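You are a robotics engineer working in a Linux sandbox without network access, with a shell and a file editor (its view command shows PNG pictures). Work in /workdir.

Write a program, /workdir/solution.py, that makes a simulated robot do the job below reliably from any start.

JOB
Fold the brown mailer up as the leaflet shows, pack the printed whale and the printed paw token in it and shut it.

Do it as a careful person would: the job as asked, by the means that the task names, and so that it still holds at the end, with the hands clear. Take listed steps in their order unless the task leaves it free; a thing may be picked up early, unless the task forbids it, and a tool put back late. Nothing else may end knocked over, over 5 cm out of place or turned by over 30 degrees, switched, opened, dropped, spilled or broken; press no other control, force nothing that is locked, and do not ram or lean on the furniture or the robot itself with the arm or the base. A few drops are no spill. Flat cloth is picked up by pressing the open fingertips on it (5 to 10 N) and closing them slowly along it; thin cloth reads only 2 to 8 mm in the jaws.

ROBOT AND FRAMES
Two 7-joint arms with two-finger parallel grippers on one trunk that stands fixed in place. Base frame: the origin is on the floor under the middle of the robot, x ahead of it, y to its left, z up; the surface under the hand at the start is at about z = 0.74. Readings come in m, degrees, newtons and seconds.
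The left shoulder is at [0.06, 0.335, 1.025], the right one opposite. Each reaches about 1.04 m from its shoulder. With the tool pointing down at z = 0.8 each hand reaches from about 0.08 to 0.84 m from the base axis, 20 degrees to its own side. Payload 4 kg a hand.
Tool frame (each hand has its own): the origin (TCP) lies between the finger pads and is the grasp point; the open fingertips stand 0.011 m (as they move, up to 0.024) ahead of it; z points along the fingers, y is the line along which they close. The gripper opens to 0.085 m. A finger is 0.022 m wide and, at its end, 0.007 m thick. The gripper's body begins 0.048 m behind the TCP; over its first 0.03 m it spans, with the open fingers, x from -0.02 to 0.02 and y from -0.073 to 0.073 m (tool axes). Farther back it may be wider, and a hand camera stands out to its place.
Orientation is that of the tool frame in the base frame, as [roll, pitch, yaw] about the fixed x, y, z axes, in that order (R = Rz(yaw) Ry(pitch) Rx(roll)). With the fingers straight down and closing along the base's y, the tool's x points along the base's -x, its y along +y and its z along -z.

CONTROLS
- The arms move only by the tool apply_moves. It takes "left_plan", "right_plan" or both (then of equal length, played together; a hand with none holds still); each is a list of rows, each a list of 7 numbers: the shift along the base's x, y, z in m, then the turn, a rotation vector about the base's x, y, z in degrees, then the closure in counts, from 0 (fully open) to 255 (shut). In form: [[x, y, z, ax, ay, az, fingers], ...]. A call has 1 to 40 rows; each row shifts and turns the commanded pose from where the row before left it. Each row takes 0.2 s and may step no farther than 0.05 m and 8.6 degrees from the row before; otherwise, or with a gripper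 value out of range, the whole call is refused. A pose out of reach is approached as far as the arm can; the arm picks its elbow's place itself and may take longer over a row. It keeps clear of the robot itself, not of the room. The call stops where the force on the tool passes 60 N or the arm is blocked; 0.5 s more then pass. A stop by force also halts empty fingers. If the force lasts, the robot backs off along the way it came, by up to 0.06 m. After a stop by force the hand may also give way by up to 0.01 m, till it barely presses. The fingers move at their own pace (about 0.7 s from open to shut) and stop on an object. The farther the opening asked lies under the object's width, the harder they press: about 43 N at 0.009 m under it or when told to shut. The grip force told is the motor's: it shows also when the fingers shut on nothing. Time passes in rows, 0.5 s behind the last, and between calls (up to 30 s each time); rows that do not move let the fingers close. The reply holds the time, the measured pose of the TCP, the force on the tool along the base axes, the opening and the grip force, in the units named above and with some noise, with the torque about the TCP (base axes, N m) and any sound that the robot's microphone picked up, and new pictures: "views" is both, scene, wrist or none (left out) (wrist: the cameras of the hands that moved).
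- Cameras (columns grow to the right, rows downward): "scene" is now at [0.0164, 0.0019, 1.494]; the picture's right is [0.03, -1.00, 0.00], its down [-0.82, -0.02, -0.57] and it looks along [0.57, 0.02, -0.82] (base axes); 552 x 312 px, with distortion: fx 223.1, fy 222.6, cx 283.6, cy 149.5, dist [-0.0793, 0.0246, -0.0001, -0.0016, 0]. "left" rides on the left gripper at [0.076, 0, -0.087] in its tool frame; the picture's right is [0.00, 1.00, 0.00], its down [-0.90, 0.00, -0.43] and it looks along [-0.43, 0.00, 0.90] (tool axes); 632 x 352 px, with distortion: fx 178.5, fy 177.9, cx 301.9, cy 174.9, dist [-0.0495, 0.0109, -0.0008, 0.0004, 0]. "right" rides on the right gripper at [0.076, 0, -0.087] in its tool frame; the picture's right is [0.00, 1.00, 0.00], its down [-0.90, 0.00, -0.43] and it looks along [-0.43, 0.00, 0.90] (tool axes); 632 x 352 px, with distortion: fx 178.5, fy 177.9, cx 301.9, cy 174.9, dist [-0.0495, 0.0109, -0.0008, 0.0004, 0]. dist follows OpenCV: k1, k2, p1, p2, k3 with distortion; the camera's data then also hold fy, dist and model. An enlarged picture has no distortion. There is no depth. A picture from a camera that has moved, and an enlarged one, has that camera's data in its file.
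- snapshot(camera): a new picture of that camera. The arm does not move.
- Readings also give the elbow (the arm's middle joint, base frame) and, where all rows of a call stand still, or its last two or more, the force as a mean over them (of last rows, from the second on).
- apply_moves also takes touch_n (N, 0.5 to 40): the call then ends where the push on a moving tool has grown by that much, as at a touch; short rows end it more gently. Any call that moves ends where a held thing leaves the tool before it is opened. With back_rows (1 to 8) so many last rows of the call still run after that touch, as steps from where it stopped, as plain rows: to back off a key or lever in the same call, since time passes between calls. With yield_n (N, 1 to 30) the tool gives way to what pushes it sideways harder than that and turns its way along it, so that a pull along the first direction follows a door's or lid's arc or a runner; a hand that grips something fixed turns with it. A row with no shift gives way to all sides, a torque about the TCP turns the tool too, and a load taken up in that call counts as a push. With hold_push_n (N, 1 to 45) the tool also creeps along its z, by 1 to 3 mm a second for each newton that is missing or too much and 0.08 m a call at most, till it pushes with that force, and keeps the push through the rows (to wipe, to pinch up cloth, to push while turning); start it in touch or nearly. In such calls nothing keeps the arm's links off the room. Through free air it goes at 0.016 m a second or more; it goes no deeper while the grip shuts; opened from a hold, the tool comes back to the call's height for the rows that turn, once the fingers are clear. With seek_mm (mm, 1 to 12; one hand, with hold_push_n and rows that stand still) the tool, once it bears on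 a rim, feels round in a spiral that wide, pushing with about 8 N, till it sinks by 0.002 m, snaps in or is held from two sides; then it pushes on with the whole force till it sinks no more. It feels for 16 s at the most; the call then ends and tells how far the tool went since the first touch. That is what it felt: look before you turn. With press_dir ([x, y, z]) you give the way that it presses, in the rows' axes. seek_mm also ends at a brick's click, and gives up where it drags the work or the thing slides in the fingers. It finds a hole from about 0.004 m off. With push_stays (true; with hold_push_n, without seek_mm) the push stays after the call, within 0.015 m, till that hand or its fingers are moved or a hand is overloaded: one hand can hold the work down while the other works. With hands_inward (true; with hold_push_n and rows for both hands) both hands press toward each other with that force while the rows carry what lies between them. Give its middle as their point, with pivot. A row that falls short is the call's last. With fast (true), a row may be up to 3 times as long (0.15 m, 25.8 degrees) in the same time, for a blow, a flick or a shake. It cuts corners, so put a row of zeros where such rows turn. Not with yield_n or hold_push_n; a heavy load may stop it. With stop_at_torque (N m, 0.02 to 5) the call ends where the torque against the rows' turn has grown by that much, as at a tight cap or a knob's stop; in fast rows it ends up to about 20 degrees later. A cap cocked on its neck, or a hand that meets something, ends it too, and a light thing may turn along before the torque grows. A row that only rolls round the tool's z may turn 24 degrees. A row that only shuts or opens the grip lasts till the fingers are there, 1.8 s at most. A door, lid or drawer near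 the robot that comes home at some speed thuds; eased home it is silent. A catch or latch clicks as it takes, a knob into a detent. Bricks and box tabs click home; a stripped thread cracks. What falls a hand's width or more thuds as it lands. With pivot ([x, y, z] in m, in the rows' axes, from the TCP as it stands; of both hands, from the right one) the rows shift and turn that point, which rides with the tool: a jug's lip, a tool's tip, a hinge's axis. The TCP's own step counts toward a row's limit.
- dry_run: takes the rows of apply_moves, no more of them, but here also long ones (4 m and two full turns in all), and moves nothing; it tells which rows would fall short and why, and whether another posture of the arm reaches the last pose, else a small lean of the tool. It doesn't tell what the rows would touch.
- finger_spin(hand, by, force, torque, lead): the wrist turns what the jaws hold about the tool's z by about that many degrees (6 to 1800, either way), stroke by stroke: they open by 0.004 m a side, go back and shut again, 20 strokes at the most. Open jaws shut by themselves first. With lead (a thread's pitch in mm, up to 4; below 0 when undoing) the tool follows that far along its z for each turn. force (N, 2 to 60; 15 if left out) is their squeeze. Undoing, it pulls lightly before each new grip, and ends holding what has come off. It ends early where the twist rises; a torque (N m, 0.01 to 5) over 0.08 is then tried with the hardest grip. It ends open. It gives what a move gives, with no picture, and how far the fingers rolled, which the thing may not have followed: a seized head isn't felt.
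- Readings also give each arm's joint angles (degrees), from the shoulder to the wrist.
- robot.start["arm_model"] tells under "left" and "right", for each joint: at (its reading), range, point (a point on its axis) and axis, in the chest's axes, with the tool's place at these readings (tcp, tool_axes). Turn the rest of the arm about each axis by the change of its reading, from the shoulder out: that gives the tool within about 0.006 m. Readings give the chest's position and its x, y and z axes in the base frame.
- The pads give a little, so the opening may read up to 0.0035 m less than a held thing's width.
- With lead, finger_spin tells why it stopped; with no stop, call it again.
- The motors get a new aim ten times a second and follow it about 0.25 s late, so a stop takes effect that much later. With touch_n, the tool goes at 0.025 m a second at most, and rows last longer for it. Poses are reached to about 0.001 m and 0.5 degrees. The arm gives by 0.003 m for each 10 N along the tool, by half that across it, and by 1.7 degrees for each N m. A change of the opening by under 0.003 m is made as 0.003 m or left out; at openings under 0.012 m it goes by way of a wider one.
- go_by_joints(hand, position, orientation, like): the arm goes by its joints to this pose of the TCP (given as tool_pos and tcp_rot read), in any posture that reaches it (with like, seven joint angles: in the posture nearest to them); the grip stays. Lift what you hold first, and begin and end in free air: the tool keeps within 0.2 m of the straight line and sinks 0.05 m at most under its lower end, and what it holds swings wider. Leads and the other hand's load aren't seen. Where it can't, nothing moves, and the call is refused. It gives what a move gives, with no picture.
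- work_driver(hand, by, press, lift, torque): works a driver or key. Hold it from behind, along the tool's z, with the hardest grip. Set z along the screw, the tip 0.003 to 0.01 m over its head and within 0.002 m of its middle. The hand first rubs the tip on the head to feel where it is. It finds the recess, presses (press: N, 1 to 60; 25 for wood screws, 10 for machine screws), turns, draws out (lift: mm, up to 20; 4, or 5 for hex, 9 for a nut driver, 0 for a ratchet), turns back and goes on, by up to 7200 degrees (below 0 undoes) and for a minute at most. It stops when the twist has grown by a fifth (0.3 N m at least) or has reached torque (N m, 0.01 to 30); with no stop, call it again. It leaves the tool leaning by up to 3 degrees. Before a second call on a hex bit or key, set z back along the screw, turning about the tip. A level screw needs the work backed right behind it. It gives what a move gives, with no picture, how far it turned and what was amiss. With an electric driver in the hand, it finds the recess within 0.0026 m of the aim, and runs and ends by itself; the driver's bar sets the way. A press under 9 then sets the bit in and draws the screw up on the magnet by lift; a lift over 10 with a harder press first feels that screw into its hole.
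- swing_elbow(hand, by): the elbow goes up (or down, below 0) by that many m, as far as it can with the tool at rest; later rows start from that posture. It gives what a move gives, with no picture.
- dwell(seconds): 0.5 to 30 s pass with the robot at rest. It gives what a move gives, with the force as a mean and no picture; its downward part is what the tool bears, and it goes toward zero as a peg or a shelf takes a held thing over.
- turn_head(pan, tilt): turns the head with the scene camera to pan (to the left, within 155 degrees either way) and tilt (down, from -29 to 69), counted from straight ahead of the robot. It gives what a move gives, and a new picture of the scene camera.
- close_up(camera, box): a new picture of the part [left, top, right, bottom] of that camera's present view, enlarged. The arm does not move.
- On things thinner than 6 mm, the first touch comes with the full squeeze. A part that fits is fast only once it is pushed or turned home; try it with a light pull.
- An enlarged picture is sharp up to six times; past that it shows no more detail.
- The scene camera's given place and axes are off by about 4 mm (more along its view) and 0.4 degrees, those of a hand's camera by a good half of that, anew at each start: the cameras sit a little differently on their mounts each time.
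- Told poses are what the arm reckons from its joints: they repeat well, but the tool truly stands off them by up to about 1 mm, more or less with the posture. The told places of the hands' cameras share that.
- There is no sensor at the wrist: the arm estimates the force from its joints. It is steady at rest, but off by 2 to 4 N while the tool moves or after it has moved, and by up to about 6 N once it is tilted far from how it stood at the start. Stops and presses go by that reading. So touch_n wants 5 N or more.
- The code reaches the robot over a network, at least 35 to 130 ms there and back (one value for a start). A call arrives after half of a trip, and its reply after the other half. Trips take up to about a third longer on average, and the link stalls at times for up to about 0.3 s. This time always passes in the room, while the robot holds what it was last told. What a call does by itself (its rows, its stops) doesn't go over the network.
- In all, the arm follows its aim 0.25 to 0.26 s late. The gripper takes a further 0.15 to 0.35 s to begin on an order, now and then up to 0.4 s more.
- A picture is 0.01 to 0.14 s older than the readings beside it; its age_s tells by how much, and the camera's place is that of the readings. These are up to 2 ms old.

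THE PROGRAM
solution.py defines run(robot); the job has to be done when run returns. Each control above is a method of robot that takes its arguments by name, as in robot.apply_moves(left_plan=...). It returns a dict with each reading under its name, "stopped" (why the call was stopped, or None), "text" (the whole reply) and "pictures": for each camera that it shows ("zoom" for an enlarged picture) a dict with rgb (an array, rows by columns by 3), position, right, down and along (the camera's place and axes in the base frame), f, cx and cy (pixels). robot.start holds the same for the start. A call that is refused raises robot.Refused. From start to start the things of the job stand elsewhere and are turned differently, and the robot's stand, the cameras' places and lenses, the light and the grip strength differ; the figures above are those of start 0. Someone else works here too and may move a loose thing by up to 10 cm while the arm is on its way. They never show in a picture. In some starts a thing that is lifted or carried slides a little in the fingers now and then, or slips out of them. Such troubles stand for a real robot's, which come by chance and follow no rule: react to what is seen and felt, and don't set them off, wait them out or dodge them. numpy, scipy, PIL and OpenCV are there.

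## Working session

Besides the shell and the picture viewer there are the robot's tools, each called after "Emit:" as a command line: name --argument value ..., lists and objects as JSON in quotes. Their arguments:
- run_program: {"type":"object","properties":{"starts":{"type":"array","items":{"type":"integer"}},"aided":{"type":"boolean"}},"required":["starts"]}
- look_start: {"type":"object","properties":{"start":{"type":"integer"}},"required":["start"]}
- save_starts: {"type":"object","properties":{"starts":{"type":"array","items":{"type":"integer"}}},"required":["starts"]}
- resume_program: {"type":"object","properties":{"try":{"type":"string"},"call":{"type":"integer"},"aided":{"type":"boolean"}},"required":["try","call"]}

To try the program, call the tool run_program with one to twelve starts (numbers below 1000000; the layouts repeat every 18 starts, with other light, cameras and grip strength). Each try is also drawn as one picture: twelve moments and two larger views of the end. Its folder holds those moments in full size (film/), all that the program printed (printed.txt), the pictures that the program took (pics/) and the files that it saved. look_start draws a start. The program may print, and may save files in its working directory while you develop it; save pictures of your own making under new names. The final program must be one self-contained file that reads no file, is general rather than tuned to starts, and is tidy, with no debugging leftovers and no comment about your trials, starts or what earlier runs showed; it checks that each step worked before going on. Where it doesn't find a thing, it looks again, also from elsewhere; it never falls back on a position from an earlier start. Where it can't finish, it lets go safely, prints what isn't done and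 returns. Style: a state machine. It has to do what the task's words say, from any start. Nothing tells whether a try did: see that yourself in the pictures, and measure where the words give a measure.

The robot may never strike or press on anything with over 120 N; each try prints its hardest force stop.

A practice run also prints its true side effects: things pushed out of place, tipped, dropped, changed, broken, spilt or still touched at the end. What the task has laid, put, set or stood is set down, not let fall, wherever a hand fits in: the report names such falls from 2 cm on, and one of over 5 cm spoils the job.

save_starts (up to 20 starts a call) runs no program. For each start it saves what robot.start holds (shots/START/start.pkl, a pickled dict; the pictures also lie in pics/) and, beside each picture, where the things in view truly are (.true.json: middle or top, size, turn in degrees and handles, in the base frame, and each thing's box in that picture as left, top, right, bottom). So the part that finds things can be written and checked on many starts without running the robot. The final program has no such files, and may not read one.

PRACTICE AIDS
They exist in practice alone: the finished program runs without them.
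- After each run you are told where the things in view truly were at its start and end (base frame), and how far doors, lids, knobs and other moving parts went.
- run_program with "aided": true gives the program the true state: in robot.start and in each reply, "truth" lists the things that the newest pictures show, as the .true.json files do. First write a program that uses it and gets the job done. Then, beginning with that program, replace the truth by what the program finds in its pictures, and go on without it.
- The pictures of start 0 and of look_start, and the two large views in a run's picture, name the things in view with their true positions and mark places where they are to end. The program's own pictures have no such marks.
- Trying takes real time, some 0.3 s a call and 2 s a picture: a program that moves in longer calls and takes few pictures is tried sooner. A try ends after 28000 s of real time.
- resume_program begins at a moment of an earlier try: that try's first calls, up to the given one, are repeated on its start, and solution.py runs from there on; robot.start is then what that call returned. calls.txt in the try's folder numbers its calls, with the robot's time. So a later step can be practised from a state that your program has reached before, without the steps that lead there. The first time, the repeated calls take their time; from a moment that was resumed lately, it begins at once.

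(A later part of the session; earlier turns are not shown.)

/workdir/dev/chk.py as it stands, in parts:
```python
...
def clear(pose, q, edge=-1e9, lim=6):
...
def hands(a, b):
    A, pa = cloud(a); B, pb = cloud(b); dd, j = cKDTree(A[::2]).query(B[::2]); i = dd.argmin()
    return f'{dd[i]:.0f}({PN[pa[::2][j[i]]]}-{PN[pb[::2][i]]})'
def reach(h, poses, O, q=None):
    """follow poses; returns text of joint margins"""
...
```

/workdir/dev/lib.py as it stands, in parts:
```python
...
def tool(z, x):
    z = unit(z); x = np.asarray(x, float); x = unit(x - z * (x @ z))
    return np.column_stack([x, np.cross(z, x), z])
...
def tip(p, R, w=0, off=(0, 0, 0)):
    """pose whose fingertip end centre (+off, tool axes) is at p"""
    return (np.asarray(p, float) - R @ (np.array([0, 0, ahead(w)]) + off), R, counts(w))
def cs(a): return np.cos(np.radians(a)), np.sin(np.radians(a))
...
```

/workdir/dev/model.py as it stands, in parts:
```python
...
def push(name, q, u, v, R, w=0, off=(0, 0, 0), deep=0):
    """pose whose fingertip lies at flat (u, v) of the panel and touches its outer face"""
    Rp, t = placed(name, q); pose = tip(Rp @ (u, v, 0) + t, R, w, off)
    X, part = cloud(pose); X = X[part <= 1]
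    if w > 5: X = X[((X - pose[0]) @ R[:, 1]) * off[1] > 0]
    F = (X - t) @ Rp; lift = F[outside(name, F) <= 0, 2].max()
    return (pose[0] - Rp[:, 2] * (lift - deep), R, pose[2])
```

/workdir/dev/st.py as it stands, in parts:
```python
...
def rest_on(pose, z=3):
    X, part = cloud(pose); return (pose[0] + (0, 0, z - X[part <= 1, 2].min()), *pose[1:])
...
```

```bash
cd /workdir; cat dev/st.py; cat dev/e18.py; cat dev/mk.sh
```

```text
EDGE = 372
V = tool(DOWN, (-1, 0, 0))
def lean_robot(t): return tool((cs(t)[0], 0, -cs(t)[1]), (-1, 0, 0))
def up(d, h, dz=30, back=0):
    p, R = d.at(h); t = (p + (0, 0, dz) - R[:, 2] * back, R)
    with quiet():
        for _ in range(2):
            if not d.go(**{h: t}, step=12)['stopped']: break
def rest_on(pose, z=3):
    X, part = cloud(pose); return (pose[0] + (0, 0, z - X[part <= 1, 2].min()), *pose[1:])
def over(pose, dz, back=0): return (pose[0] + (0, 0, dz) - pose[1][:, 2] * back, *pose[1:])
def hold(d, h, pose, n=35):
    pose = rest_on(pose)
    d.go(**{h: over(pose, 6)}, hold=1)
    with quiet(): d.go(**{h: over(pose, -8)}, step=2, touch_n=6)
    d.go(**{h: (None, None)}, hold=6, hold_push_n=n, press_dir=[0, 0, -1], push_stays=True, tag='hold')
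def wait(d, t, h): d.note(d.robot.dwell(seconds=t)); d.n += 1; d.log('dwelt', [h])
def look(d, tag='', half=200, p=(0, 0, 40)): d.zoom('scene', p, half, tag)
def slide(d, h, x, y, yaw=0, u=10, w=85, z0=60, R=V):
    for k in range(3):
        d.frame_truth(); O, A = d.O.copy(), d.A.copy(); now = np.degrees(np.arctan2(A[1, 0], A[0, 0]))
        if np.hypot(O[0] - x, O[1] - y) < 2.5 and abs(now - yaw) < 1.1: break
        s = 1 if h == 'left' else -1; dy = yaw - now
        G = rz(-now + s * max(0, -s * dy)) @ R
        P = rest_on(tip((u, 0, 0), G, w))
        with quiet():
            d.go(**{h: [over(P, z0 if k == 0 else 15), over(P, 6)]}, hold=1)
            d.go(**{h: over(P, -8)}, step=4, hold=1)
            g = 1.12; d.frame(O[0] + (x - O[0]) * g, O[1] + (y - O[1]) * g, now + dy * g)
            d.go(**{h: over(P, -8)}, step=10, turn=2, hold=1)
            up(d, h, 24)
            if d.T['brown mailer']['t'] != d.k: look(d)
        print('slid', d.T['brown mailer']['centre'], d.T['brown mailer']['yaw'] + 90)
    d.frame_truth()
def back_wall(d):
    RB = tool((-.15, -cs(32)[0], -cs(32)[1]), (0, 0, 1)); RA = lean_robot(45)
    B0 = rest_on(tip((226, 50, 0), RB), 4); A0 = rest_on(tip((-88, -20, 0), RA, 60))
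    d.go(left=tip((150, 150, 150), rz(90) @ V), right=over(A0, 120))
    d.go(left=[(B0[0] + (8, 60, 60), RB), (B0[0] + (8, 60, 6), RB)], right=[over(A0, 40), over(A0, 6)])
    d.go(right=over(A0, -11), step=3, hold=1, tag='seesaw')
    look(d)
    d.go(left=B0, step=15, tag='under')
    d.go(right=over(A0, 15), step=4, tag='let down')
    A = tip((-20, -20, 0), RA, 60)
    d.go(right=over(rest_on(A), 25))
    hold(d, 'right', A)
    P = lambda th: push('TF', {'BW': th}, 226, 50, RB)
    d.go(left=[P(a) for a in (15, 22, 30, 40, 50, 60)], tag='60', hold=1)
    d.go(left=[P(a) for a in (70, 80, 90, 100, 110, 100, 90, 80, 70, 60, 50)], tag='110', hold=1)
    up(d, 'right', 40)
    F = tip((0, -165, 0), tool((0, cs(65)[0], -cs(65)[1]), (0, 1, 0)), 70)
    d.go(right=[tip((-30, -165, 60), V, 70), over(F, 30)])
    hold(d, 'right', F)
    d.go(left=[P(a) for a in (60, 70, 80, 90, 100, 110, 120, 130)], tag='130', hold=1)
    d.go(left=[P(a) for a in (136, 142)], tag='142', hold=1)
    d.go(left=[P(a) for a in (147,)], tag='147', hold=1); wait(d, 15, 'left')
    look(d)
    d.go(left=[P(a) for a in (130, 120, 110, 100, 90, 80, 70, 60, 55)], tag='back', hold=1)
    p = P(55); d.go(left=(p[0] + (0, 90, 20), RB))
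    up(d, 'right', 25)
def front_wall(d):
    HL = tool((0, -cs(62)[0], -cs(62)[1]), (-1, 0, 0)); H = tip((22, 0, 0), HL); phi = 55; R = lean_robot(phi)
    d.go(right=[tip((-60, -165, 90), V, 0), tip((-125, -25, 50), R, 0), tip((-135, -25, 25), R, 0)])
    d.go(left=[tip((100, 190, 200), rz(45) @ V), tip((0, 150, 130), HL), over(H, 70), over(H, 20)])
    hold(d, 'left', H)
    def P(th, back=0):
        c2, s2 = cs(th); e = np.array((-c2, 0, s2)); n = np.array((s2, 0, c2)); Hg = np.array((-49, -25, 1.5))
        q = Hg + 58.5 * e - 1.5 * n + 16 * R[:, 2] if th < phi else Hg + 42.5 * e - 1.5 * n
        return tip(q + 11 * R[:, 0] - (back, 0, 0), R, 0)
    d.go(right=[P(-3, 15), P(-3)], tag='under', step=15)
    d.go(right=[P(a) for a in range(5, 56, 10)], tag='55', hold=1)
    Q = lambda th: push('FW', {'FW': th}, -91, -25, R)
    d.go(right=[Q(a) for a in (65, 80, 95, 110, 125, 136, 143)], tag='143', hold=1); wait(d, 15, 'right')
    look(d, half=150)
    d.go(right=[Q(a) for a in (125, 110, 95, 80, 65, 55)], tag='back', hold=1)
    d.go(right=tip((-120, -100, 90), R))
    up(d, 'left', 25)
def ear_pose(n, e, wall, t=36, h=74):
    s = 1 if n[0] == 'L' else -1; k = -1 if n[1] == 'F' else 1
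    a = np.interp(e, (0, 60, 160), (5, 5, -22)); l = np.interp(e, (0, 60), (26, 32))
    R = tool((-k * cs(a)[1] * cs(t)[0], -s * cs(a)[0] * cs(t)[0], -cs(t)[1]), (0, 0, 1))
    return push(n, {n[1] + 'W': wall, n: e}, k * h, s * (80 + l), R)

def side_R(s, t, a=0): return tool((cs(a)[1] * cs(t)[0], -s * cs(a)[0] * cs(t)[0], -cs(t)[1]), (0, 0, 1))
def ears(d, side, emax=160):
    s = 1 if side == 'L' else -1; B, A = HANDS if s == 1 else HANDS[::-1]
    H = rest_on(tip((0, -25 * s, 0), V, 40))
    d.go(**{B: tip((-20, 190 * s, 130), side_R(s, 55), 0)})
    d.go(**{A: [over(H, 90), over(H, 20)]})
    hold(d, A, H)
    for n in (side + 'FE', side + 'BE'):
        wall = d.T[{'F': 'front wall', 'B': 'back wall'}[n[1]]]['now']; P = lambda e: ear_pose(n, e, wall)
        p = P(-30); out = np.array((0, 45 * s, 25))
        d.go(**{B: [(p[0] + out, p[1], 255), p]}, tag='at ' + n)
        d.go(**{B: [P(e) for e in (0, 20, 40, 60)]}, tag='60', hold=1)
        d.go(**{B: [P(e) for e in (80, 100, 120, 140, emax)]}, tag='max', hold=12)
        d.go(**{B: [P(e) for e in (140, 120, 100, 80, 60)]}, tag='back', hold=1)
        p = P(60); d.go(**{B: (p[0] + out, p[1])})
    if side == 'R':
        RB = tool((-.15, -s * cs(32)[0], -cs(32)[1]), (0, 0, 1)); P = lambda th: push('TF', {'BW': th}, 226, 50 * s, RB); p = P(48)
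        d.go(**{B: [(np.array((90, 220 * s, 170)), RB), (p[0] + (0, 90 * s, 20), RB), p] + [P(a) for a in (60, 70, 80, 90, 97)]}, tag='BW up', hold=5)
        d.go(**{B: [P(a) for a in (85, 75, 65)]}, tag='BW free', hold=1)
        p = P(65); d.go(**{B: (p[0] + (0, 110 * s, 20), RB)})
    up(d, A, 90)
def lean_out(s, tau): return tool((0, -s * cs(tau)[1], -cs(tau)[0]), (-1, 0, 0))
def turned(pose, axis, ang, pivot):
    Q = rot(axis, ang); return (Q @ (pose[0] - pivot) + pivot, Q @ pose[1], *pose[2:])
def flap_pose(side, ow, rho, tau, w=0, r=42, u=-15):
    s = 1 if side == 'L' else -1; wt = min(90, max(rho / 2, rho - 10))
    q = {side + 'OW': ow, side + 'WT': wt, side + 'IW': rho - wt}
    off = (0, -s * (w / 2 + 3.5), 0) if w else (0, 0, 0)
    return push(side + 'IW', q, u, s * (149 + r), lean_out(s, tau), w, off), q
def pinch_pose(side, beta, r, zo, gap=0, u=-5):
    s = 1 if side == 'L' else -1; c, n = cs(beta)
    Pi = np.array((u, s * (76.4 - r * c - 1.5 * n), 60.9 - r * n + 1.5 * c)); Po = np.array((u, s * (84.5 + gap), zo))
    tau = np.degrees(np.arctan2(Pi[2] - Po[2], abs(Po[1] - Pi[1])))
    return tip((Pi + Po) / 2, lean_out(s, tau), np.linalg.norm(Po - Pi)), {side + 'OW': 90, side + 'WT': 90, side + 'IW': beta}
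def wall_grip(s, w, u=-49): return tip((u, -28 * s, 37), tool((0, s * .5, -.866), (0, s, 0)), w)
ROLL = ((12, 58, 8), (20, 56, 30), (30, 52, 55), (50, 45, 70), (70, 36, 68), (90, 27, 62))
PINCH = ((15, 40, 33, 2), (30, 38, 28, 0), (45, 36, 26, 0), (60, 35, 25, 0), (75, 34, 26, 0))
def side_wall(d, side, stop=False):
    s = 1 if side == 'L' else -1; B, A = HANDS if s == 1 else HANDS[::-1]
    E = rest_on(tip((-15, 191 * s, 0), lean_out(s, 58), 0), 4); out = np.array((0, 32 * s, 8))
    G0 = wall_grip(s, 64, -54); G = wall_grip(s, 0); G = (G[0] + G[1][:, 2] * 0.5, G[1], 255)
    d.go(**{A: [over(G0, 110, 20), over(G0, 0, 50), G0], B: [over(E, 150, 20), (E[0] + out + (0, 0, 40), E[1], 255), (E[0] + out, E[1])]})
    d.go(**{A: G}, step=3, hold=4, tag='grip')
    d.go(**{A: turned(G, (s, 0, 0), 10, np.array((0, -84 * s, 0)))}, turn=2, hold=1, tag='roll')
    look(d, half=220)
    d.go(**{B: E}, step=12, tag='under')
    d.go(**{A: over(G, -1)}, turn=2, hold=1, tag='level')
    d.go(**{B: [flap_pose(side, a, 11, 58)[0] for a in (10, 20, 30, 45, 60, 75, 90)]}, hold=1, tag='up')
    look(d, half=150)
    d.go(**{B: [flap_pose(side, 90, *a)[0] for a in ROLL[:4]]}, step=8, hold=2, tag='50')
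    d.go(**{B: [flap_pose(side, 90, *a)[0] for a in ROLL[4:]]}, step=8, hold=2, tag='90')
    look(d, half=150)
    for a in PINCH[:2], PINCH[2:4], PINCH[4:]: d.go(**{B: [pinch_pose(side, *b)[0] for b in a]}, step=4, hold=2, tag=f'pinch {a[-1][0]}')
    look(d, half=150)
    P = pinch_pose(side, 90, 33, 28)[0]
    d.go(**{B: P}, step=3, hold=2, tag='90')
    d.go(**{B: (P[0], P[1], 255)}, hold=4, tag='shut')
    d.go(**{B: (P[0], P[1], counts(30))}, hold=3, tag='open')
    if stop: return
    up(d, B, 90)
    d.go(**{A: (G0[0], G0[1], counts(64))}, step=3, hold=3, tag='let go')
    up(d, A, 20, 70)
    look(d, half=150)
def run(robot):
    d = Dev(robot); d.frame_truth()
    back_wall(d)
    front_wall(d)
    d.go(left=tip((10,0,120),V,85), right=tip((-60,-225,200),V))
    slide(d,'left',470,0,u=0)
    up(d,'left',110)
    ears(d,'L')
    ears(d,'R')
    d.frame_truth()
    side_wall(d,'L',True)
#!/bin/bash
cat /workdir/dev/lib.py /workdir/dev/model.py "$@" > /workdir/solution.py
```

```bash
cd /workdir; cat dev/model.py; cat dev/chk.py; cat dev/sheet.py
```

```text
# ---- blank model (mailer frame: u to the lid, v to the left, mm; hinges at mid thickness)
def _panels():
    P = {'base': (None, None, None, [(-49, -83), (49, -83), (49, 83), (-49, 83)]),
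         'FW': ('base', (-49, 0), (-1, 0), [(-49, -80), (-49, 80), (-107.5, 80), (-107.5, -80)]),
         'BW': ('base', (49, 0), (1, 0), [(49, 80), (49, -80), (108, -80), (108, 80)]),
         'LID': ('BW', (108, 0), (1, 0), [(108, 72), (108, -72), (202.5, -72), (202.5, 72)]),
         'TF': ('LID', (202.5, 0), (1, 0), [(202.5, 67), (202.5, -67), (236, -67), (249, -61), (255, -48), (255, 48), (249, 61), (236, 67)])}
    for n, s in (('L', 1), ('R', -1)):
        m = lambda pts, k=1: [(k * u, s * v) for u, v in pts]
        ear = [(52, 80), (106, 80), (104, 99), (90, 124), (56, 124), (52, 120)]
        P[n + 'FE'] = ('FW', (0, 80 * s), (0, s), m(ear, -1))
        P[n + 'BE'] = ('BW', (0, 80 * s), (0, s), m(ear))
        P[n + 'OW'] = ('base', (0, 83 * s), (0, s), m([(-50.5, 83), (50.5, 83), (50.5, 142.4), (-50.5, 142.4)]))
        P[n + 'WT'] = (n + 'OW', (0, 142.4 * s), (0, s), m([(-47, 142.4), (47, 142.4), (47, 149), (-47, 149)]))
        P[n + 'IW'] = (n + 'WT', (0, 149 * s), (0, s), m([(-47, 149), (47, 149), (43.5, 207), (-43.5, 207)]))
        P[n + 'LW'] = ('LID', (0, 72 * s), (0, s), m([(110, 72), (197, 72), (179, 122), (150, 122), (137, 111), (125, 100), (115, 87)]))
    return P
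PANELS = _panels()
def placed(name, q):
    """(R, t): flat coordinates (u, v, z) -> mailer frame"""
    parent, h, e, _ = PANELS[name]
    if parent is None: return np.eye(3), np.zeros(3)
    Rp, tp = placed(parent, q); h = np.array([*h, 1.5]); R = rot((e[1], -e[0], 0), q.get(name, 0))
    return Rp @ R, tp + Rp @ (h - R @ h)
def spot(name, q, u, v, z=1.5):
    R, t = placed(name, q); return R @ (u, v, z) + t
def _box(x, y, z, s):
    g = [np.linspace(a, b, max(2, int((b - a) / s) + 1)) for a, b in (x, y, z)]
    G = np.stack(np.meshgrid(*g, indexing='ij'), -1); m = np.ones(G.shape[:3], bool); m[1:-1, 1:-1, 1:-1] = False
    return G[m]
def _link(a, b, r, hx, s):
    a, b = np.array(a, float), np.array(b, float); L = np.linalg.norm(b - a); e = (b - a) / L; n = np.array([-e[1], e[0]])
    B = _box((-hx, hx), (-r, r), (-r * .7, L + r * .7), s)
    return np.column_stack([B[:, 0], a + B[:, 1:2] * n + B[:, 2:3] * e])
_G = {}
def gripper(w):
    """points of the hand (tool frame) and their part: 0 pad, 1 finger back, 2 links, 3 body, 4 camera"""
    w = round(w)
    if w in _G: return _G[w]
    a = ahead(w); h = w / 2; k = np.radians(45.8 * (1 - w / 85.3)); parts = []
    cp = (30.6 + 31.5 * np.cos(k) + 3.76 * np.sin(k), -83.5 + 31.5 * np.sin(k) - 3.76 * np.cos(k))
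    one = [(_box((-11, 11), (h, h + 7), (a - 37.5, a), 1.0), 0), (_link((h + 6, a - 8), (h + 9, a - 40), 3.5, 7, 2), 1),
           (_link((h + 7.5, a - 44.5), (h + 25.5, a - 51), 6, 13.5, 3), 2), (_link((h + 25.5, a - 51), cp, 6, 13.5, 3), 2),
           (_link(cp, (30.6, -83.5), 6, 13.5, 4), 2), (_link((h + 7.5, a - 44.5), (13.2, -77.5), 6, 19.5, 3), 2)]
    for p, c in one: parts += [(p, c), (p * (1, -1, 1), c)]
    t = np.linspace(0, 2 * np.pi, 40, endpoint=False)
    for z in np.arange(-310, -60, 5.):
        rx, ry = (46, 46) if z < -138 else (37.5, 42) if z < -85 else (37.5 - (z + 85) * .7, 40)
        parts.append((np.column_stack([rx * np.cos(t), ry * np.sin(t), z + 0 * t]), 3))
    c = _box((-14, 14), (-14, 14), (-28, 0), 4) @ rot((0, 1, 0), -25.5).T + (76, 0, -87)
    parts += [(c, 4), (_box((37, 70), (-6, 6), (-110, -100), 4), 4), (_box((40, 78), (-46, 46), (-165, -138), 5), 4)]
    _G[w] = np.vstack([p for p, _ in parts]), np.concatenate([np.full(len(p), c) for p, c in parts])
    return _G[w]
def outside(name, F):
    """in-plane distance outside the (convex) panel for flat points F; <0 inside"""
    V = np.array(PANELS[name][3], float); E = np.roll(V, -1, 0) - V; N = np.column_stack([E[:, 1], -E[:, 0]]) / np.linalg.norm(E, axis=1)[:, None]
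    if ((V.mean(0) - V) * N).sum() > 0: N = -N
    return (F[:, :2] @ N.T - (V * N).sum(1)).max(1)
def width(c): return 85.3 * (1 - c / 255)
def cloud(pose):
    G, part = gripper(width(pose[2])); return G @ pose[1].T + pose[0], part
def push(name, q, u, v, R, w=0, off=(0, 0, 0), deep=0):
    """pose whose fingertip lies at flat (u, v) of the panel and touches its outer face"""
    Rp, t = placed(name, q); pose = tip(Rp @ (u, v, 0) + t, R, w, off)
    X, part = cloud(pose); X = X[part <= 1]
    if w > 5: X = X[((X - pose[0]) @ R[:, 1]) * off[1] > 0]
    F = (X - t) @ Rp; lift = F[outside(name, F) <= 0, 2].max()
    return (pose[0] - Rp[:, 2] * (lift - deep), R, pose[2])
exec(open('/workdir/dev/lib.py').read()); exec(open('/workdir/dev/model.py').read())
import sys; sys.path.insert(0, '/workdir/dev'); import kin
from scipy.spatial import cKDTree
PN = ['pad', 'back', 'link', 'body', 'cam']
def clear(pose, q, edge=-1e9, lim=6):
    X, part = cloud(pose); out = {}
    for n in PANELS:
        R, t = placed(n, q); F = (X - t) @ R; o = outside(n, F); dz = np.abs(F[:, 2] - 1.5) - 1.5
        dd = np.where((o < 0) & (dz < 0), np.maximum(o, dz), np.hypot(np.maximum(o, 0), np.maximum(dz, 0)))
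        for lo, hi in ((0, 1), (2, 4)):
            m = (part >= lo) & (part <= hi); i = dd[m].argmin()
            if dd[m][i] < lim: out[n + ':' + PN[part[m][i]]] = round(float(dd[m][i]))
    m = X[:, 0] > edge
    if m.any() and X[m, 2].min() < lim: out['table:' + PN[part[m][X[m, 2].argmin()]]] = round(float(X[m, 2].min()))
    return out
def hands(a, b):
    A, pa = cloud(a); B, pb = cloud(b); dd, j = cKDTree(A[::2]).query(B[::2]); i = dd.argmin()
    return f'{dd[i]:.0f}({PN[pa[::2][j[i]]]}-{PN[pb[::2][i]]})'
def reach(h, poses, O, q=None):
    """follow poses; returns text of joint margins"""
    out = []
    for p in poses:
        P, R = (np.array([O[0], O[1], 740]) + p[0]) / 1000, p[1]
        if q is None:
            best = None
            for j7 in (-140, -50, 50, 140):
                s = kin.M[h]['q0'].copy(); s[6] = np.radians(j7); c, e = kin.ik(h, P, R, s, 80); sc = kin.margin(h, c)[0] - e * 5
                if best is None or sc > best[0]: best = sc, c, e
            _, q, e = best
        else: q, e = kin.ik(h, P, R, q, 30)
        m = kin.margin(h, q); out.append(f'{m[0]:.0f}/J{m[1]}' + (f'!{e:.0f}' if e > 2 else ''))
    return ' '.join(out) + ' q=' + str(np.degrees(q).round().astype(int))
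def draw(scenes, path='/workdir/tmp/a.png', s=1.0, c=(0, 0, 70), views=((90, 0), (0, 0), (0, 89.9)), size=(400, 300)):
    rows = []
    for q, poses in scenes:
        ims = []
        for az, el in views:
            f = np.array([cs(az)[0] * cs(el)[0], cs(az)[1] * cs(el)[0], -cs(el)[1]]); r = unit(np.cross(f, (0, 0, 1))); dn = np.cross(f, r)
            pr = lambda X: np.column_stack([(X - c) @ r * s + size[0] / 2, (X - c) @ dn * s + size[1] / 2]).round().astype(np.int32)
            im = np.full((size[1], size[0], 3), 255, np.uint8)
            for k, p in enumerate(poses):
                X, part = cloud(p); U = pr(X); m = (U >= 0).all(1) & (U[:, 0] < size[0]) & (U[:, 1] < size[1])
                im[U[m, 1], U[m, 0]] = np.where((part[m] == 0)[:, None], (0, 0, 0), [(200, 120, 60), (60, 160, 60), (160, 60, 160)][k % 3])
            for n in PANELS:
                R, t = placed(n, q); V = np.array([(*p, 1.5) for p in PANELS[n][3]]) @ R.T + t
                cv2.polylines(im, [pr(V)], True, (0, 60, 220), 1, cv2.LINE_AA)
            cv2.rectangle(im, (0, 0), size, (0, 0, 0)); ims.append(im)
        rows.append(np.hstack(ims))
    cv2.imwrite(path, np.vstack(rows))
#!/usr/bin/env python3
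"""sheet.py RUN [cols] [scale] [first] [last]: contact sheet of the run's pictures -> tmp/sheet.png"""
import sys, glob, os, cv2, numpy as np
a = sys.argv[1:]
run = a[0] if a else 'last'
runs = sorted(glob.glob('/workdir/runs/*'))
d = runs[-1] if run == 'last' else [r for r in runs if os.path.basename(r).startswith(run)][-1]
cols = int(a[1]) if len(a) > 1 else 3; sc = float(a[2]) if len(a) > 2 else 1
fs = [f for f in sorted(glob.glob(d + '/pics/*.png')) if not os.path.basename(f).startswith('000')]
if len(a) > 3:
    if ',' in a[3]: sel = set(map(int, filter(None, a[3].split(',')))); fs = [f for f in fs if int(os.path.basename(f).split('_')[0]) in sel]
    else:
        lo = int(a[3]); hi = int(a[4]) if len(a) > 4 else 10**9
        fs = fs[lo:] if lo < 0 else [f for f in fs if lo <= int(os.path.basename(f).split('_')[0]) <= hi]
W, H = int(552 * sc), int(312 * sc); ims = []
for f in fs:
    im = cv2.resize(cv2.imread(f), (W, H), interpolation=cv2.INTER_AREA if sc <= 1 else cv2.INTER_CUBIC)
    cv2.putText(im, os.path.basename(f)[:-4], (3, 14), 0, 0.45, (0, 255, 255), 1, cv2.LINE_AA); ims.append(im)
while len(ims) % cols: ims.append(np.zeros_like(ims[0]))
cv2.imwrite('/workdir/tmp/sheet.png', np.vstack([np.hstack(ims[i:i + cols]) for i in range(0, len(ims), cols)]))
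print(d, len(fs))
```

View /workdir/start0/pics/000_scene.png

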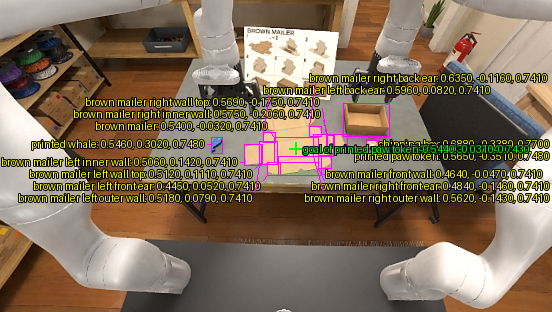

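```bash
cd /workdir; ls tmp | head -100; cat runs/023_start0/calls.txt | cut -c1-110 | sed -n 60,100p; cut -c1-260 runs/023_start0/printed.txt | sed -n 1,75p
```

```text
a.png
c1.py
c2.py
c3.py
c4.py
c5.py
leaf.png
r1.py
scenes0.png
scenes1.png
sheet.png
60 137.0 s apply_moves
61 138.8 s apply_moves
62 140.4 s apply_moves
63 141.4 s apply_moves
64 142.6 s apply_moves
65 144.2 s apply_moves
66 145.2 s apply_moves
67 146.2 s apply_moves
68 148.8 s apply_moves
69 151.7 s apply_moves
70 154.9 s apply_moves
71 155.8 s apply_moves
72 157.7 s apply_moves
73 159.7 s apply_moves
74 161.5 s apply_moves
75 163.1 s apply_moves
76 167.1 s apply_moves
77 168.8 s apply_moves
78 170.0 s apply_moves
79 171.8 s apply_moves
80 173.4 s apply_moves
81 175.4 s apply_moves
82 177.3 s apply_moves
83 178.3 s apply_moves
84 180.6 s apply_moves
85 183.6 s apply_moves
86 187.3 s apply_moves
87 188.3 s apply_moves
88 190.1 s apply_moves
89 192.1 s apply_moves
90 194.7 s apply_moves
91 196.2 s apply_moves
92 200.2 s apply_moves
93 202.0 s apply_moves
94 203.2 s apply_moves
95 204.9 s apply_moves
96 206.5 s apply_moves
97 210.7 s apply_moves
98 212.7 s apply_moves
99 213.9 s apply_moves
100 218.4 s apply_moves
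#3 t31 seesaw | R [-101.9  -20.8   14. ] e[-0.5 -0.8  0.9] 0.1d F[0.7 2.3 3.5] w59.8  > FW=-2.1 | M [-2. -0. 10.] yaw -1.0 tilt 10
#5 zoom scene   > FW=-2.1 | M [-2. -0. 10.] yaw -1.0 tilt 10
#6 t33 under | L [229.7  68.4  25.2] e[ 0.1 -1.9 -0.9] 0.2d F[0.3 3.4 2.3] w0.0  > FW=-2.1 | M [-2. -0. 10.] yaw -1.0 tilt 10
#7 t35 let down | R [-101.1  -21.1   39.8] e[ 0.2 -1.1  0.7] 0.1d F[0.4 0.5 0.8] w59.8  > FW=-1.6 | M [-1. -0.  8.] yaw -1.0 tilt 7
#11 t42 hold | R [-32.2 -19.5  22.9] e[0. 0. 0.] 0.0d F[-4.6 -1.6 34.4] w61.9  > BW=7.4 FW=-1.6 LID=5.5 | M [-1. -1.  1.] yaw -1.0 tilt 0
#12 t44 60 | L [155.6  69.5 158.1] e[-0.3 -0.8 -0.8] 0.2d F[2.9 2.5 2.2] w0.0  > BW=52.3 FW=-1.6 LID=10.8 TF=2.1 | M [-1. -1.  1.] yaw -1.0 tilt 0
#13 t47 110 | L [180.4  68.9 136.9] e[-0.3 -1.5 -0.8] 0.2d F[1.4 3.1 2. ] w0.0  > BW=48.7 FW=-1.6 LID=1.6 TF=1.6 | M [-1. -1.  1.] yaw -1.0 tilt 0
#19 t59 hold | R [   0.6 -171.2   20.4] e[0. 0. 0.] 0.0d F[-4.1  0.2 34.4] w73.1  > BW=47.9 FW=-1.5 LID=1.5 RIW=0.3 TF=1.5 | M [-4.  -2.1  2. ] yaw -1.0 tilt 0
#20 t62 130 | L [-51.9  68.9 156. ] e[ 0.1 -1.4 -1.5] 0.2d F[1.9 4.6 3.6] w0.0  > LID=7.1 RIW=0.5 RWT=-0.5 TF=1.5 | M [-4.  -2.1  2. ] yaw -1.0 tilt 0
#21 t64 142 | L [-78.5  68.8 132.1] e[ 0.7 -1.5 -0.9] 0.2d F[1.9 3.4 2.4] w0.0  > FW=-1.5 LBE=-0.6 LID=8.9 RBE=-0.6 RIW=0.5 RWT=-0.5 TF=1.5 | M [-4.  -2.1  2. ] yaw -1.0 tilt 0
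#22 t64 147 | L [-88.6  68.6 120.3] e[ 0.4 -1.8 -0.8] 0.3d F[2.7 2.5 3.1] w0.0  > FW=-1.5 LID=13.9 RBE=-2.4 RIW=0.5 RWT=-0.5 TF=1.5 | M [-4.  -2.1  2. ] yaw -1.0 tilt 0
#23 t80 dwelt | L [-88.7  68.6 120.4] e[ 0.3 -1.8 -0.7] 0.2d F[1.6 2.5 3.6] w0.0  > FW=-1.5 LID=12.7 RBE=-4.2 RIW=0.5 RWT=-0.5 TF=1.5 | M [-4.  -2.1  2. ] yaw -1.0 tilt 0
#24 zoom scene   > FW=-1.5 LID=12.7 RBE=-4.2 RIW=0.5 RWT=-0.5 TF=1.5 | M [-4.  -2.1  2. ] yaw -1.0 tilt 0
#25 t84 back | L [168.5  69.  148. ] e[-0.4 -1.4 -0.9] 0.2d F[0.8 2.7 1.7] w0.0  > BW=80.3 FW=-1.5 LBE=-1.1 LID=1.4 RBE=-1.1 RIW=0.5 RWT=-0.5 TF=1.5 | M [-4.  -2.1  2. ] yaw -1.0 tilt 0
#33 t104 hold | L [21.6 10.4 25. ] e[0. 0. 0.] 0.0d F[-7.5  9.2 35.4] w0.0  > BW=70.9 FW=-1.5 LBE=-1.1 LID=0.7 RBE=-1.1 | M [-4.  -2.1  1. ] yaw -1.0 tilt 0
#34 t105 under | R [-122.1  -24.6   -4.4] e[-1.   0.4 -1.8] 0.3d F[-2.2  2.3  0.5] w0.0  > BW=70.9 LBE=-1.1 LID=0.7 RBE=-1.1 | M [-3.9 -3.1  1. ] yaw -1.0 tilt 0
#35 t107 55 | R [-98.8 -25.   47.3] e[-1.3 -0.  -1.7] 0.4d F[-3.1  1.7 -3.5] w0.0  > BW=70.9 FW=56.1 LBE=-1.1 LID=0.7 RBE=-1.1 | M [-3.9 -3.1  1. ] yaw -1.0 tilt 0
#36 t110 143 | R [-33.8 -24.4  49.3] e[-3.3  0.6  1.2] 0.4d F[-9.  -0.6  6.2] w0.0  > BW=70.9 FW=141.7 LBE=-1.1 LFE=-13.1 LID=0.7 RBE=-1.1 RFE=-13.1 RWT=-0.4 | M [-3.9 -3.1  1. ] yaw -1.0 tilt 0
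#37 t125 dwelt | R [-32.5 -24.7  48.6] e[-2.   0.3  0.5] 0.4d F[-6.8 -0.4  4.8] w0.0  > BW=70.9 FW=142.7 LBE=-1.1 LFE=-18.1 LID=0.7 RBE=-1.1 RFE=-18.1 RWT=-0.4 | M [-2.9 -3.1  1. ] yaw -1.0 tilt 0
#38 zoom scene   > BW=70.9 FW=142.7 LBE=-1.1 LFE=-18.1 LID=0.7 RBE=-1.1 RFE=-18.1 RWT=-0.4 | M [-2.9 -3.1  1. ] yaw -1.0 tilt 0
#39 t127 back | R [-97.4 -25.3  48.1] e[-0.1 -0.3 -0.5] 0.4d F[-0.5  0.5  1.8] w0.0  > BW=70.9 FW=85.1 LBE=-1.1 LFE=-6.6 LID=0.7 RBE=-1.1 RFE=-6.6 | M [-2.9 -3.1  1. ] yaw -1.0 tilt 0
slid [0.476, -0.003, 0.741] 0.0
slid [0.471, -0.002, 0.741] 0.0
#57 t160 hold | R [ -0.7 -23.1  24.5] e[0. 0. 0.] 0.0d F[-9.2 -4.  35. ] w42.1  > BW=70.7 FW=84.7 LBE=-1.1 LFE=-6.6 LOW=0.3 RBE=-1.1 RFE=-6.6 ROW=0.3 RWT=-0.3 | M [0. 0. 1.] yaw 0.0 tilt 0
#58 t162 at LFE | L [-87.4 110.   36.6] e[-0.7  0.  -0.9] 0.4d F[0.4 2.2 0.7] w0.0  > BW=70.7 FW=84.7 LFE=-6.6 LOW=0.3 RBE=-1.1 RFE=-6.6 ROW=0.3 RWT=-0.3 | M [0. 0. 1.] yaw 0.0 tilt 0
#59 t163 60 | L [-32.9 128.8  42.9] e[-2.1  4.   0.2] 0.2d F[-7.6 10.2  3.6] w0.0  > BW=70.7 FW=104.2 LBE=-1.1 LFE=19.0 LOW=-2.6 LWT=2.0 RBE=-1.1 RFE=-6.6 ROW=0.7 RWT=-0.3 | M [5. 0. 2.] yaw -2.0 tilt 1
#60 t167 max | L [-16.8  89.1  46.8] e[ 6.7 17.5  4.3] 2.1d F[-0.2 30.4 16.2] w0.0  > BW=70.8 FW=111.9 LBE=-1.1 LFE=18.6 LOW=-5.7 LWT=4.5 RBE=-1.1 RFE=-6.6 ROW=2.1 RWT=-0.3 | M [17. -8.  4.] yaw -10.0 tilt 1
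#61 t169 back | L [-30.7 125.3  42.2] e[ 0.1  0.5 -0.5] 0.2d F[0.4 0.8 4.1] w0.0  > BW=70.8 FW=85.1 LBE=-1.1 LFE=7.4 LWT=1.2 RBE=-1.1 RFE=-6.6 ROW=0.7 RWT=-0.3 | M [19. -7.  1.] yaw -12.0 tilt 0
#63 t172 at LBE | L [102.4 117.5  25.9] e[ 7.3 10.  -0.9] 1.0d F[ 6.8 11.8  4.2] w0.0  > BW=74.5 FW=85.1 LBE=-20.2 LFE=7.4 LWT=1.2 RBE=-1.1 RFE=-6.6 ROW=0.6 | M [19. -7.  1.] yaw -12.0 tilt 0
#64 t173 60 | L [ 37.8 126.   47. ] e[-0.4  0.4  0.4] 0.3d F[0.1 3.2 2.5] w0.0  > BW=70.5 FW=85.1 LBE=-5.4 LFE=7.4 LWT=1.2 RBE=-1.1 RFE=-6.6 ROW=0.6 | M [19. -7.  1.] yaw -12.0 tilt 0
#65 t175 max | L [35.3 80.4 52.6] e[0. 0. 0.] 0.0d F[3.8 4.2 1.5] w8.3 STOP stopped in row 7 (left hand): the force on the tool passed its limit at 60 N (the readings are from after the stop); the commanded pose is now the mea || stops so far: 1, the hardest a
#66 t177 back | L [ 38.5 126.2  45.7] e[ 0.3  0.6 -0.9] 0.4d F[-0.7  3.9  3.5] w0.0 || stops so far: 1, the hardest at 60 N  > BW=70.6 FW=73.3 LBE=-5.4 LFE=9.0 LOW=0.8 LWT=1.1 RBE=-1.1 RFE=-6.6 ROW=0.6 | M [19. -7.  1.] yaw -12.0 tilt 0
#73 t192 hold | L [ 0.7 23.7 25.2] e[0. 0. 0.] 0.0d F[-6.7  6.9 35.1] w42.5 || stops so far: 1, the hardest at 60 N  > BW=70.6 FW=73.3 LBE=-5.4 LFE=9.0 LOW=0.8 LWT=1.1 RFE=-6.6 RIW=0.3 ROW=0.6 | M [19. -7.  1.] yaw -12.0 tilt 0
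#74 t195 at RFE | R [ -83.6 -111.9   27.3] e[10.5 -4.1 -1.5] 1.0d F[ 1.3 -0.3  1.8] w0.0 || stops so far: 1, the hardest at 60 N  > BW=70.6 FW=73.3 LBE=-5.4 LFE=9.0 LOW=0.8 LWT=1.1 RBE=-1.1 RFE=-6.6 RIW=0.3 ROW=0.6 RWT=-0.3 | M [20. -7.  1.] yaw -12.0 tilt 0
#75 t196 60 | R [ -27.  -129.6   44.3] e[ 9.8 -4.2 -1.7] 1.2d F[-3.3 -1.3 -0.2] w0.0 || stops so far: 1, the hardest at 60 N  > BW=70.6 FW=89.9 LBE=-5.4 LFE=9.0 LOW=0.8 LWT=1.1 RBE=-1.1 RFE=53.6 RIW=0.3 ROW=0.6 RWT=-0.3 | M [20. -7.  1.] yaw -12.0 tilt 0
#76 t200 max | R [-20.6 -75.1  43.1] e[10.3 -4.2 -2. ] 1.1d F[ 1.9 -2.2  1.6] w0.0 || stops so far: 1, the hardest at 60 N  > BW=70.6 FW=72.0 LBE=-5.4 LFE=9.0 LOW=0.8 LWT=1.1 RBE=-1.1 RFE=147.5 RIW=0.3 ROW=0.6 RWT=-0.3 | M [20. -7.  1.] yaw -12.0 tilt 0
#77 t202 back | R [ -26.6 -129.7   44. ] e[10.2 -4.3 -2. ] 1.0d F[ 1.   0.  -1.3] w0.0 || stops so far: 1, the hardest at 60 N  > BW=70.6 FW=71.8 LBE=-5.4 LFE=9.0 LOW=0.8 LWT=1.1 RBE=-1.1 RFE=82.0 RIW=0.3 ROW=0.6 RWT=-0.3 | M [20. -7.  1.] yaw -12.0 tilt 0
#79 t205 at RBE | R [ 105.3 -111.4   24.5] e[10.2 -4.  -2.1] 1.3d F[ 1.6 -1.7  0.9] w0.0 || stops so far: 1, the hardest at 60 N  > BW=70.6 FW=71.8 LBE=-5.4 LFE=9.0 LOW=0.8 LWT=1.1 RBE=-1.1 RFE=82.0 ROW=0.6 RWT=-0.3 | M [20. -7.  1.] yaw -12.0 tilt 0
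#80 t206 60 | R [  49.2 -130.5   44.4] e[10.9 -4.9 -2.2] 1.3d F[ 4.3 -2.1 -2. ] w0.0 || stops so far: 1, the hardest at 60 N  > BW=97.3 FW=71.8 LBE=-5.4 LFE=9.0 LOW=0.8 LID=-0.6 RBE=18.6 RFE=82.0 RIW=0.3 ROW=0.3 RWT=-0.3 | M [20. -7.  1.] yaw -12.0 tilt 0
#81 t211 max | R [ 49.8 -93.4  47.8] e[ 17.1 -22.6   2.4] 1.6d F[  3.3 -33.6  12.4] w0.0 || stops so far: 1, the hardest at 60 N  > BW=104.1 FW=71.8 LBE=-5.4 LFE=9.0 LOW=1.3 LID=-13.5 RBE=20.2 RFE=81.9 RIW=0.3 RLW=1.4 ROW=-2.9 RWT=2.4 | M [18.  3.  3.] yaw -14
#82 t213 back | R [  48.1 -128.9   44. ] e[ 9.8 -3.3 -2.6] 1.2d F[ 0.4 -0.6  1.8] w0.0 || stops so far: 1, the hardest at 60 N  > BW=80.1 FW=71.8 LBE=-5.4 LFE=9.0 LOW=0.4 LID=-0.7 RBE=7.0 RFE=81.9 RIW=0.3 RLW=-1.4 RWT=1.1 | M [10. -3.  1.] yaw -21.0 tilt 0
#84 t218 BW up | R [ 50.3 -74.6 189.3] e[ 9.8 -4.3 -1.7] 1.0d F[ 0.6 -1.2 -0.6] w0.0 || stops so far: 1, the hardest at 60 N  > BW=90.9 FW=71.8 LBE=-5.4 LFE=9.0 LOW=0.4 LWT=1.0 LID=0.9 RFE=81.9 RLW=-1.4 TF=1.2 | M [10. -3.  1.] yaw -21.0 tilt 0
#85 t220 BW free | R [151.  -74.1 165.4] e[ 9.3 -3.8 -2.6] 1.1d F[ 0.5 -3.  -0.6] w0.0 || stops so far: 1, the hardest at 60 N  > BW=80.3 FW=71.8 LBE=-5.4 LFE=9.0 LOW=0.4 LWT=1.0 LID=0.9 RFE=81.9 RLW=-1.4 TF=1.2 | M [10. -3.  1.] yaw -21.0 tilt 0
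#90 t230 grip | R [-38.3 -38.1  56.9] e[10.7  1.7 -0.7] 0.8d F[-1.7  1.   4.6] w0.0 || stops so far: 1, the hardest at 60 N  > BW=55.4 FW=83.7 LBE=-5.4 LID=-11.5 RBE=8.6 RFE=71.9 RLW=-11.3 ROW=6.2 RWT=0.9 TF=1.4 | M [-183.9 -148.8  -43. ] yaw 38.0 tilt 29
#91 t232 roll | R [-38.4 -50.5  62.7] e[10.6  0.  -1.6] 1.1d F[2.  0.8 0.1] w0.0 || heard: thud / stops so far: 1, the hardest at 60 N  >  | M [-149.5 -414.1 -684. ] yaw 259.0 tilt 88
#92 zoom scene   >  | M [-149.5 -414.1 -684. ] yaw 259.0 tilt 88
#93 t234 under | L [-13.1 217.   31.6] e[1.9 5.5 8.8] 2.6d F[-0.3  7.6 19.6] w0.0 || stops so far: 1, the hardest at 60 N  >  | M [-149.5 -414.1 -684. ] yaw 259.0 tilt 88
#94 t236 level | R [-38.5 -40.2  54.5] e[10.5 -0.3 -2.1] 0.8d F[1.4 1.2 2.3] w0.0 || stops so far: 1, the hardest at 60 N  >  | M [-149.5 -414.1 -684. ] yaw 259.0 tilt 88
#95 t238 up | L [-15.4  98.4 122.2] e[-0.4 -0.4 -0.1] 0.1d F[0.  4.1 1.8] w0.0 || stops so far: 1, the hardest at 60 N  >  | M [-149.5 -414.1 -684. ] yaw 259.0 tilt 88
#96 zoom scene   >  | M [-149.5 -414.1 -684. ] yaw 259.0 tilt 88
#97 t240 50 | L [-15.   86.8  78.3] e[ 0.   0.4 -0.2] 0.1d F[1.3 3.2 2.6] w69.5 || stops so far: 1, the hardest at 60 N  >  | M [-149.5 -414.1 -684. ] yaw 259.0 tilt 88
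#98 t242 90 | L [-14.7  74.   65.5] e[ 0.3  0.4 -0.4] 0.2d F[-0.4  3.3  1.4] w61.6 || stops so far: 1, the hardest at 60 N  >  | M [-149.5 -414.1 -684. ] yaw 259.0 tilt 88
#99 zoom scene   >  | M [-149.5 -414.1 -684. ] yaw 259.0 tilt 88
#100 t244 pinch 30 | L [-5.2 70.8 56.2] e[-0.2 -0.3 -0. ] 0.2d F[0.9 2.5 1.7] w44.6 || stops so far: 1, the hardest at 60 N  >  | M [-149.5 -414.1 -684. ] yaw 259.0 tilt 88
#101 t246 pinch 60 | L [-4.8 77.1 51.5] e[0.2 0.6 0.1] 0.3d F[0.3 2.3 1.8] w27.4 || stops so far: 1, the hardest at 60 N  >  | M [-149.5 -414.1 -684. ] yaw 259.0 tilt 88
#102 t247 pinch 75 | L [-5.4 78.  51.2] e[-0.4 -0.5 -0.2] 0.2d F[2.2 2.  1.7] w18.4 || stops so far: 1, the hardest at 60 N  >  | M [-149.5 -414.1 -684. ] yaw 259.0 tilt 88
#103 zoom scene   >  | M [-149.5 -414.1 -684. ] yaw 259.0 tilt 88
#104 t249 90 | L [-4.6 79.4 52.4] e[ 0.4 -0.  -0. ] 0.3d F[-1.   2.4  1.1] w8.6 || stops so far: 1, the hardest at 60 N  >  | M [-149.5 -414.1 -684. ] yaw 259.0 tilt 88
#105 t251 shut | L [-4.6 79.4 52.4] e[ 0.4 -0.  -0. ] 0.3d F[-0.9  2.2  1.4] w0.0 || stops so far: 1, the hardest at 60 N  >  | M [-149.5 -414.1 -684. ] yaw 259.0 tilt 88
#106 t253 open | L [-4.6 79.5 52.3] e[ 0.4  0.1 -0.1] 0.3d F[-0.9  2.2  1.2] w29.9 || stops so far: 1, the hardest at 60 N  >  | M [-149.5 -414.1 -684. ] yaw 259.0 tilt 88
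```

```bash
cd /workdir; cat > tmp/c6.py <<'E'
exec(open('/workdir/dev/chk.py').read()); exec(open('/workdir/dev/st.py').read())
def ear_pose2(n, e, wall=87, t=40, z=6, l=31):
    s = 1 if n[0] == 'L' else -1; k = -1 if n[1] == 'F' else 1
    a = np.interp(e, (0, 60, 160), (8, 8, -22))
    R = tool((-k * cs(a)[1] * cs(t)[0], -s * cs(a)[0] * cs(t)[0], -cs(t)[1]), (0, 0, 1))
    return rest_on(push(n, {n[1] + 'W': wall, n: e}, k * 62, s * (80 + l), R), z)
for t in (36,45):
  for n,q0 in (('LFE',{'FW':85,'BW':84}),('LBE',{'FW':85,'BW':84,'LFE':90})):
    print(n,t)
    for e in (-25,0,30,60,90,120,140,160):
        P=ear_pose2(n,e,t=t); print('  ',e,P[0],clear(P,{**q0,n:e}))
print('BW slide')
def bwR(f): 
    RB = tool((-.15, -cs(32)[0], -cs(32)[1]), (0, 0, 1)); RC=tool((-.35,-.55,-.76),(0,-1,1))
    return Rot.from_rotvec(Rot.from_matrix(RC@RB.T).as_rotvec()*f).as_matrix()@RB
L=[]
for th,u,v,f in ((100,226,50,0),(110,226,50,.3),(120,215,45,.6),(125,190,40,1),(130,160,30,1),(135,130,25,1),(146,130,25,1)):
    P=push('TF' if u>203 else 'LID',{'BW':th},u,v,bwR(f)); L.append(P); print(th,u,P[0],clear(P,{'BW':th},lim=8))
F = rest_on(tip((0, -165, 0), tool((0, cs(65)[0], -cs(65)[1]), (0, 1, 0)), 70))
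print([hands(F,p) for p in L]); print(reach('left',L,(429,0)))
E
python3 tmp/c6.py
```

```text
LFE 36
   -25 [-81.8 119.9  29.1] {'LFE:back': -1}
   0 [-63.6 130.4  29.1] {'LFE:back': -1, 'LOW:pad': 5}
   30 [-46.8 132.   29.1] {'LFE:pad': -1, 'LOW:pad': 3}
   60 [-30.8 123.9  29.1] {'LFE:pad': 0, 'LOW:pad': 3}
   90 [-18.4 107.7  29.1] {'LFE:pad': 0, 'LOW:pad': 3}
   120 [-14.6  92.2  29.1] {'base:pad': 3, 'LFE:pad': 0, 'LOW:pad': 4}
   140 [-16.4  81.8  29.1] {'base:pad': 3, 'LFE:pad': 1, 'LBE:link': 3, 'LLW:link': 4}
   160 [-21.8  72.7  29.1] {'base:pad': 3, 'LFE:pad': 1, 'LBE:link': 0, 'LLW:link': 1}
LBE 36
   -25 [ 81.8 119.9  29.1] {'LBE:back': -1}
   0 [ 63.6 130.4  29.1] {'LBE:back': -1, 'LOW:pad': 5}
   30 [ 46.8 132.   29.1] {'LBE:pad': -1, 'LOW:pad': 3}
   60 [ 30.8 123.9  29.1] {'LBE:pad': -1, 'LOW:pad': 3}
   90 [ 18.4 107.7  29.1] {'LBE:pad': 0, 'LOW:pad': 3}
   120 [14.6 92.2 29.1] {'base:pad': 3, 'LBE:pad': 1, 'LOW:pad': 4}
   140 [16.4 81.8 29.1] {'base:pad': 3, 'LFE:link': 2, 'LBE:pad': 1}
   160 [21.8 72.7 29.1] {'base:pad': 3, 'LFE:link': -1, 'LBE:pad': 1}
LFE 45
   -25 [-82.5 117.   30.9] {'LFE:back': -1}
   0 [-63.8 128.   30.9] {'LFE:back': -1, 'LOW:pad': 6}
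   30 [-47.1 129.9  30.9] {'LFE:pad': -1, 'LOW:pad': 3}
   60 [-31.  122.5  30.9] {'LFE:pad': 0, 'LOW:pad': 3}
   90 [-18.4 106.5  30.9] {'LFE:pad': 0, 'LOW:pad': 3}
   120 [-14.4  90.9  30.9] {'base:pad': 3, 'LFE:pad': 0, 'LOW:pad': 3}
   140 [-16.2  80.1  30.9] {'base:pad': 3, 'LFE:pad': 0, 'LLW:link': 1}
   160 [-21.9  70.7  30.9] {'base:pad': 3, 'LFE:pad': 1, 'LBE:link': 6, 'LLW:link': 1}
LBE 45
   -25 [ 82.5 117.   30.9] {'LBE:back': -1}
   0 [ 63.8 128.   30.9] {'LBE:back': -1, 'LOW:pad': 6}
   30 [ 47.1 129.9  30.9] {'LBE:pad': -1, 'LOW:pad': 3}
   60 [ 31.  122.5  30.9] {'LBE:pad': 0, 'LOW:pad': 3}
   90 [ 18.4 106.5  30.9] {'LBE:pad': 0, 'LOW:pad': 3}
   120 [14.4 90.9 30.9] {'base:pad': 3, 'LBE:pad': 0, 'LOW:pad': 3}
   140 [16.2 80.1 30.9] {'base:pad': 3, 'LFE:link': 1, 'LBE:pad': 1}
   160 [21.9 70.7 30.9] {'base:pad': 3, 'LFE:link': -1, 'LBE:pad': 1}
BW slide
100 226 [ 31.4  70.3 190.2] {'TF:back': 0}
110 226 [  2.9  68.5 186. ] {'TF:pad': 0}
120 215 [-18.7  61.5 166.9] {'LID:pad': 8, 'TF:pad': 0}
125 190 [-15.9  53.3 140.7] {'LID:pad': 0, 'TF:pad': 7}
130 160 [ -6.8  43.3 110.8] {'LID:pad': 0}
135 130 [ 6.7 38.3 83.6] {'LID:pad': 0}
146 130 [-4.7 38.3 72.5] {'LID:pad': 0}
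['173(cam-pad)', '169(cam-pad)', '162(cam-pad)', '156(cam-pad)', '151(cam-pad)', '143(cam-cam)', '139(cam-cam)']
41/J4 40/J4 40/J4 47/J4 48/J4 51/J4 48/J4 q=[-16  62 -52  97   7  45  74]
```

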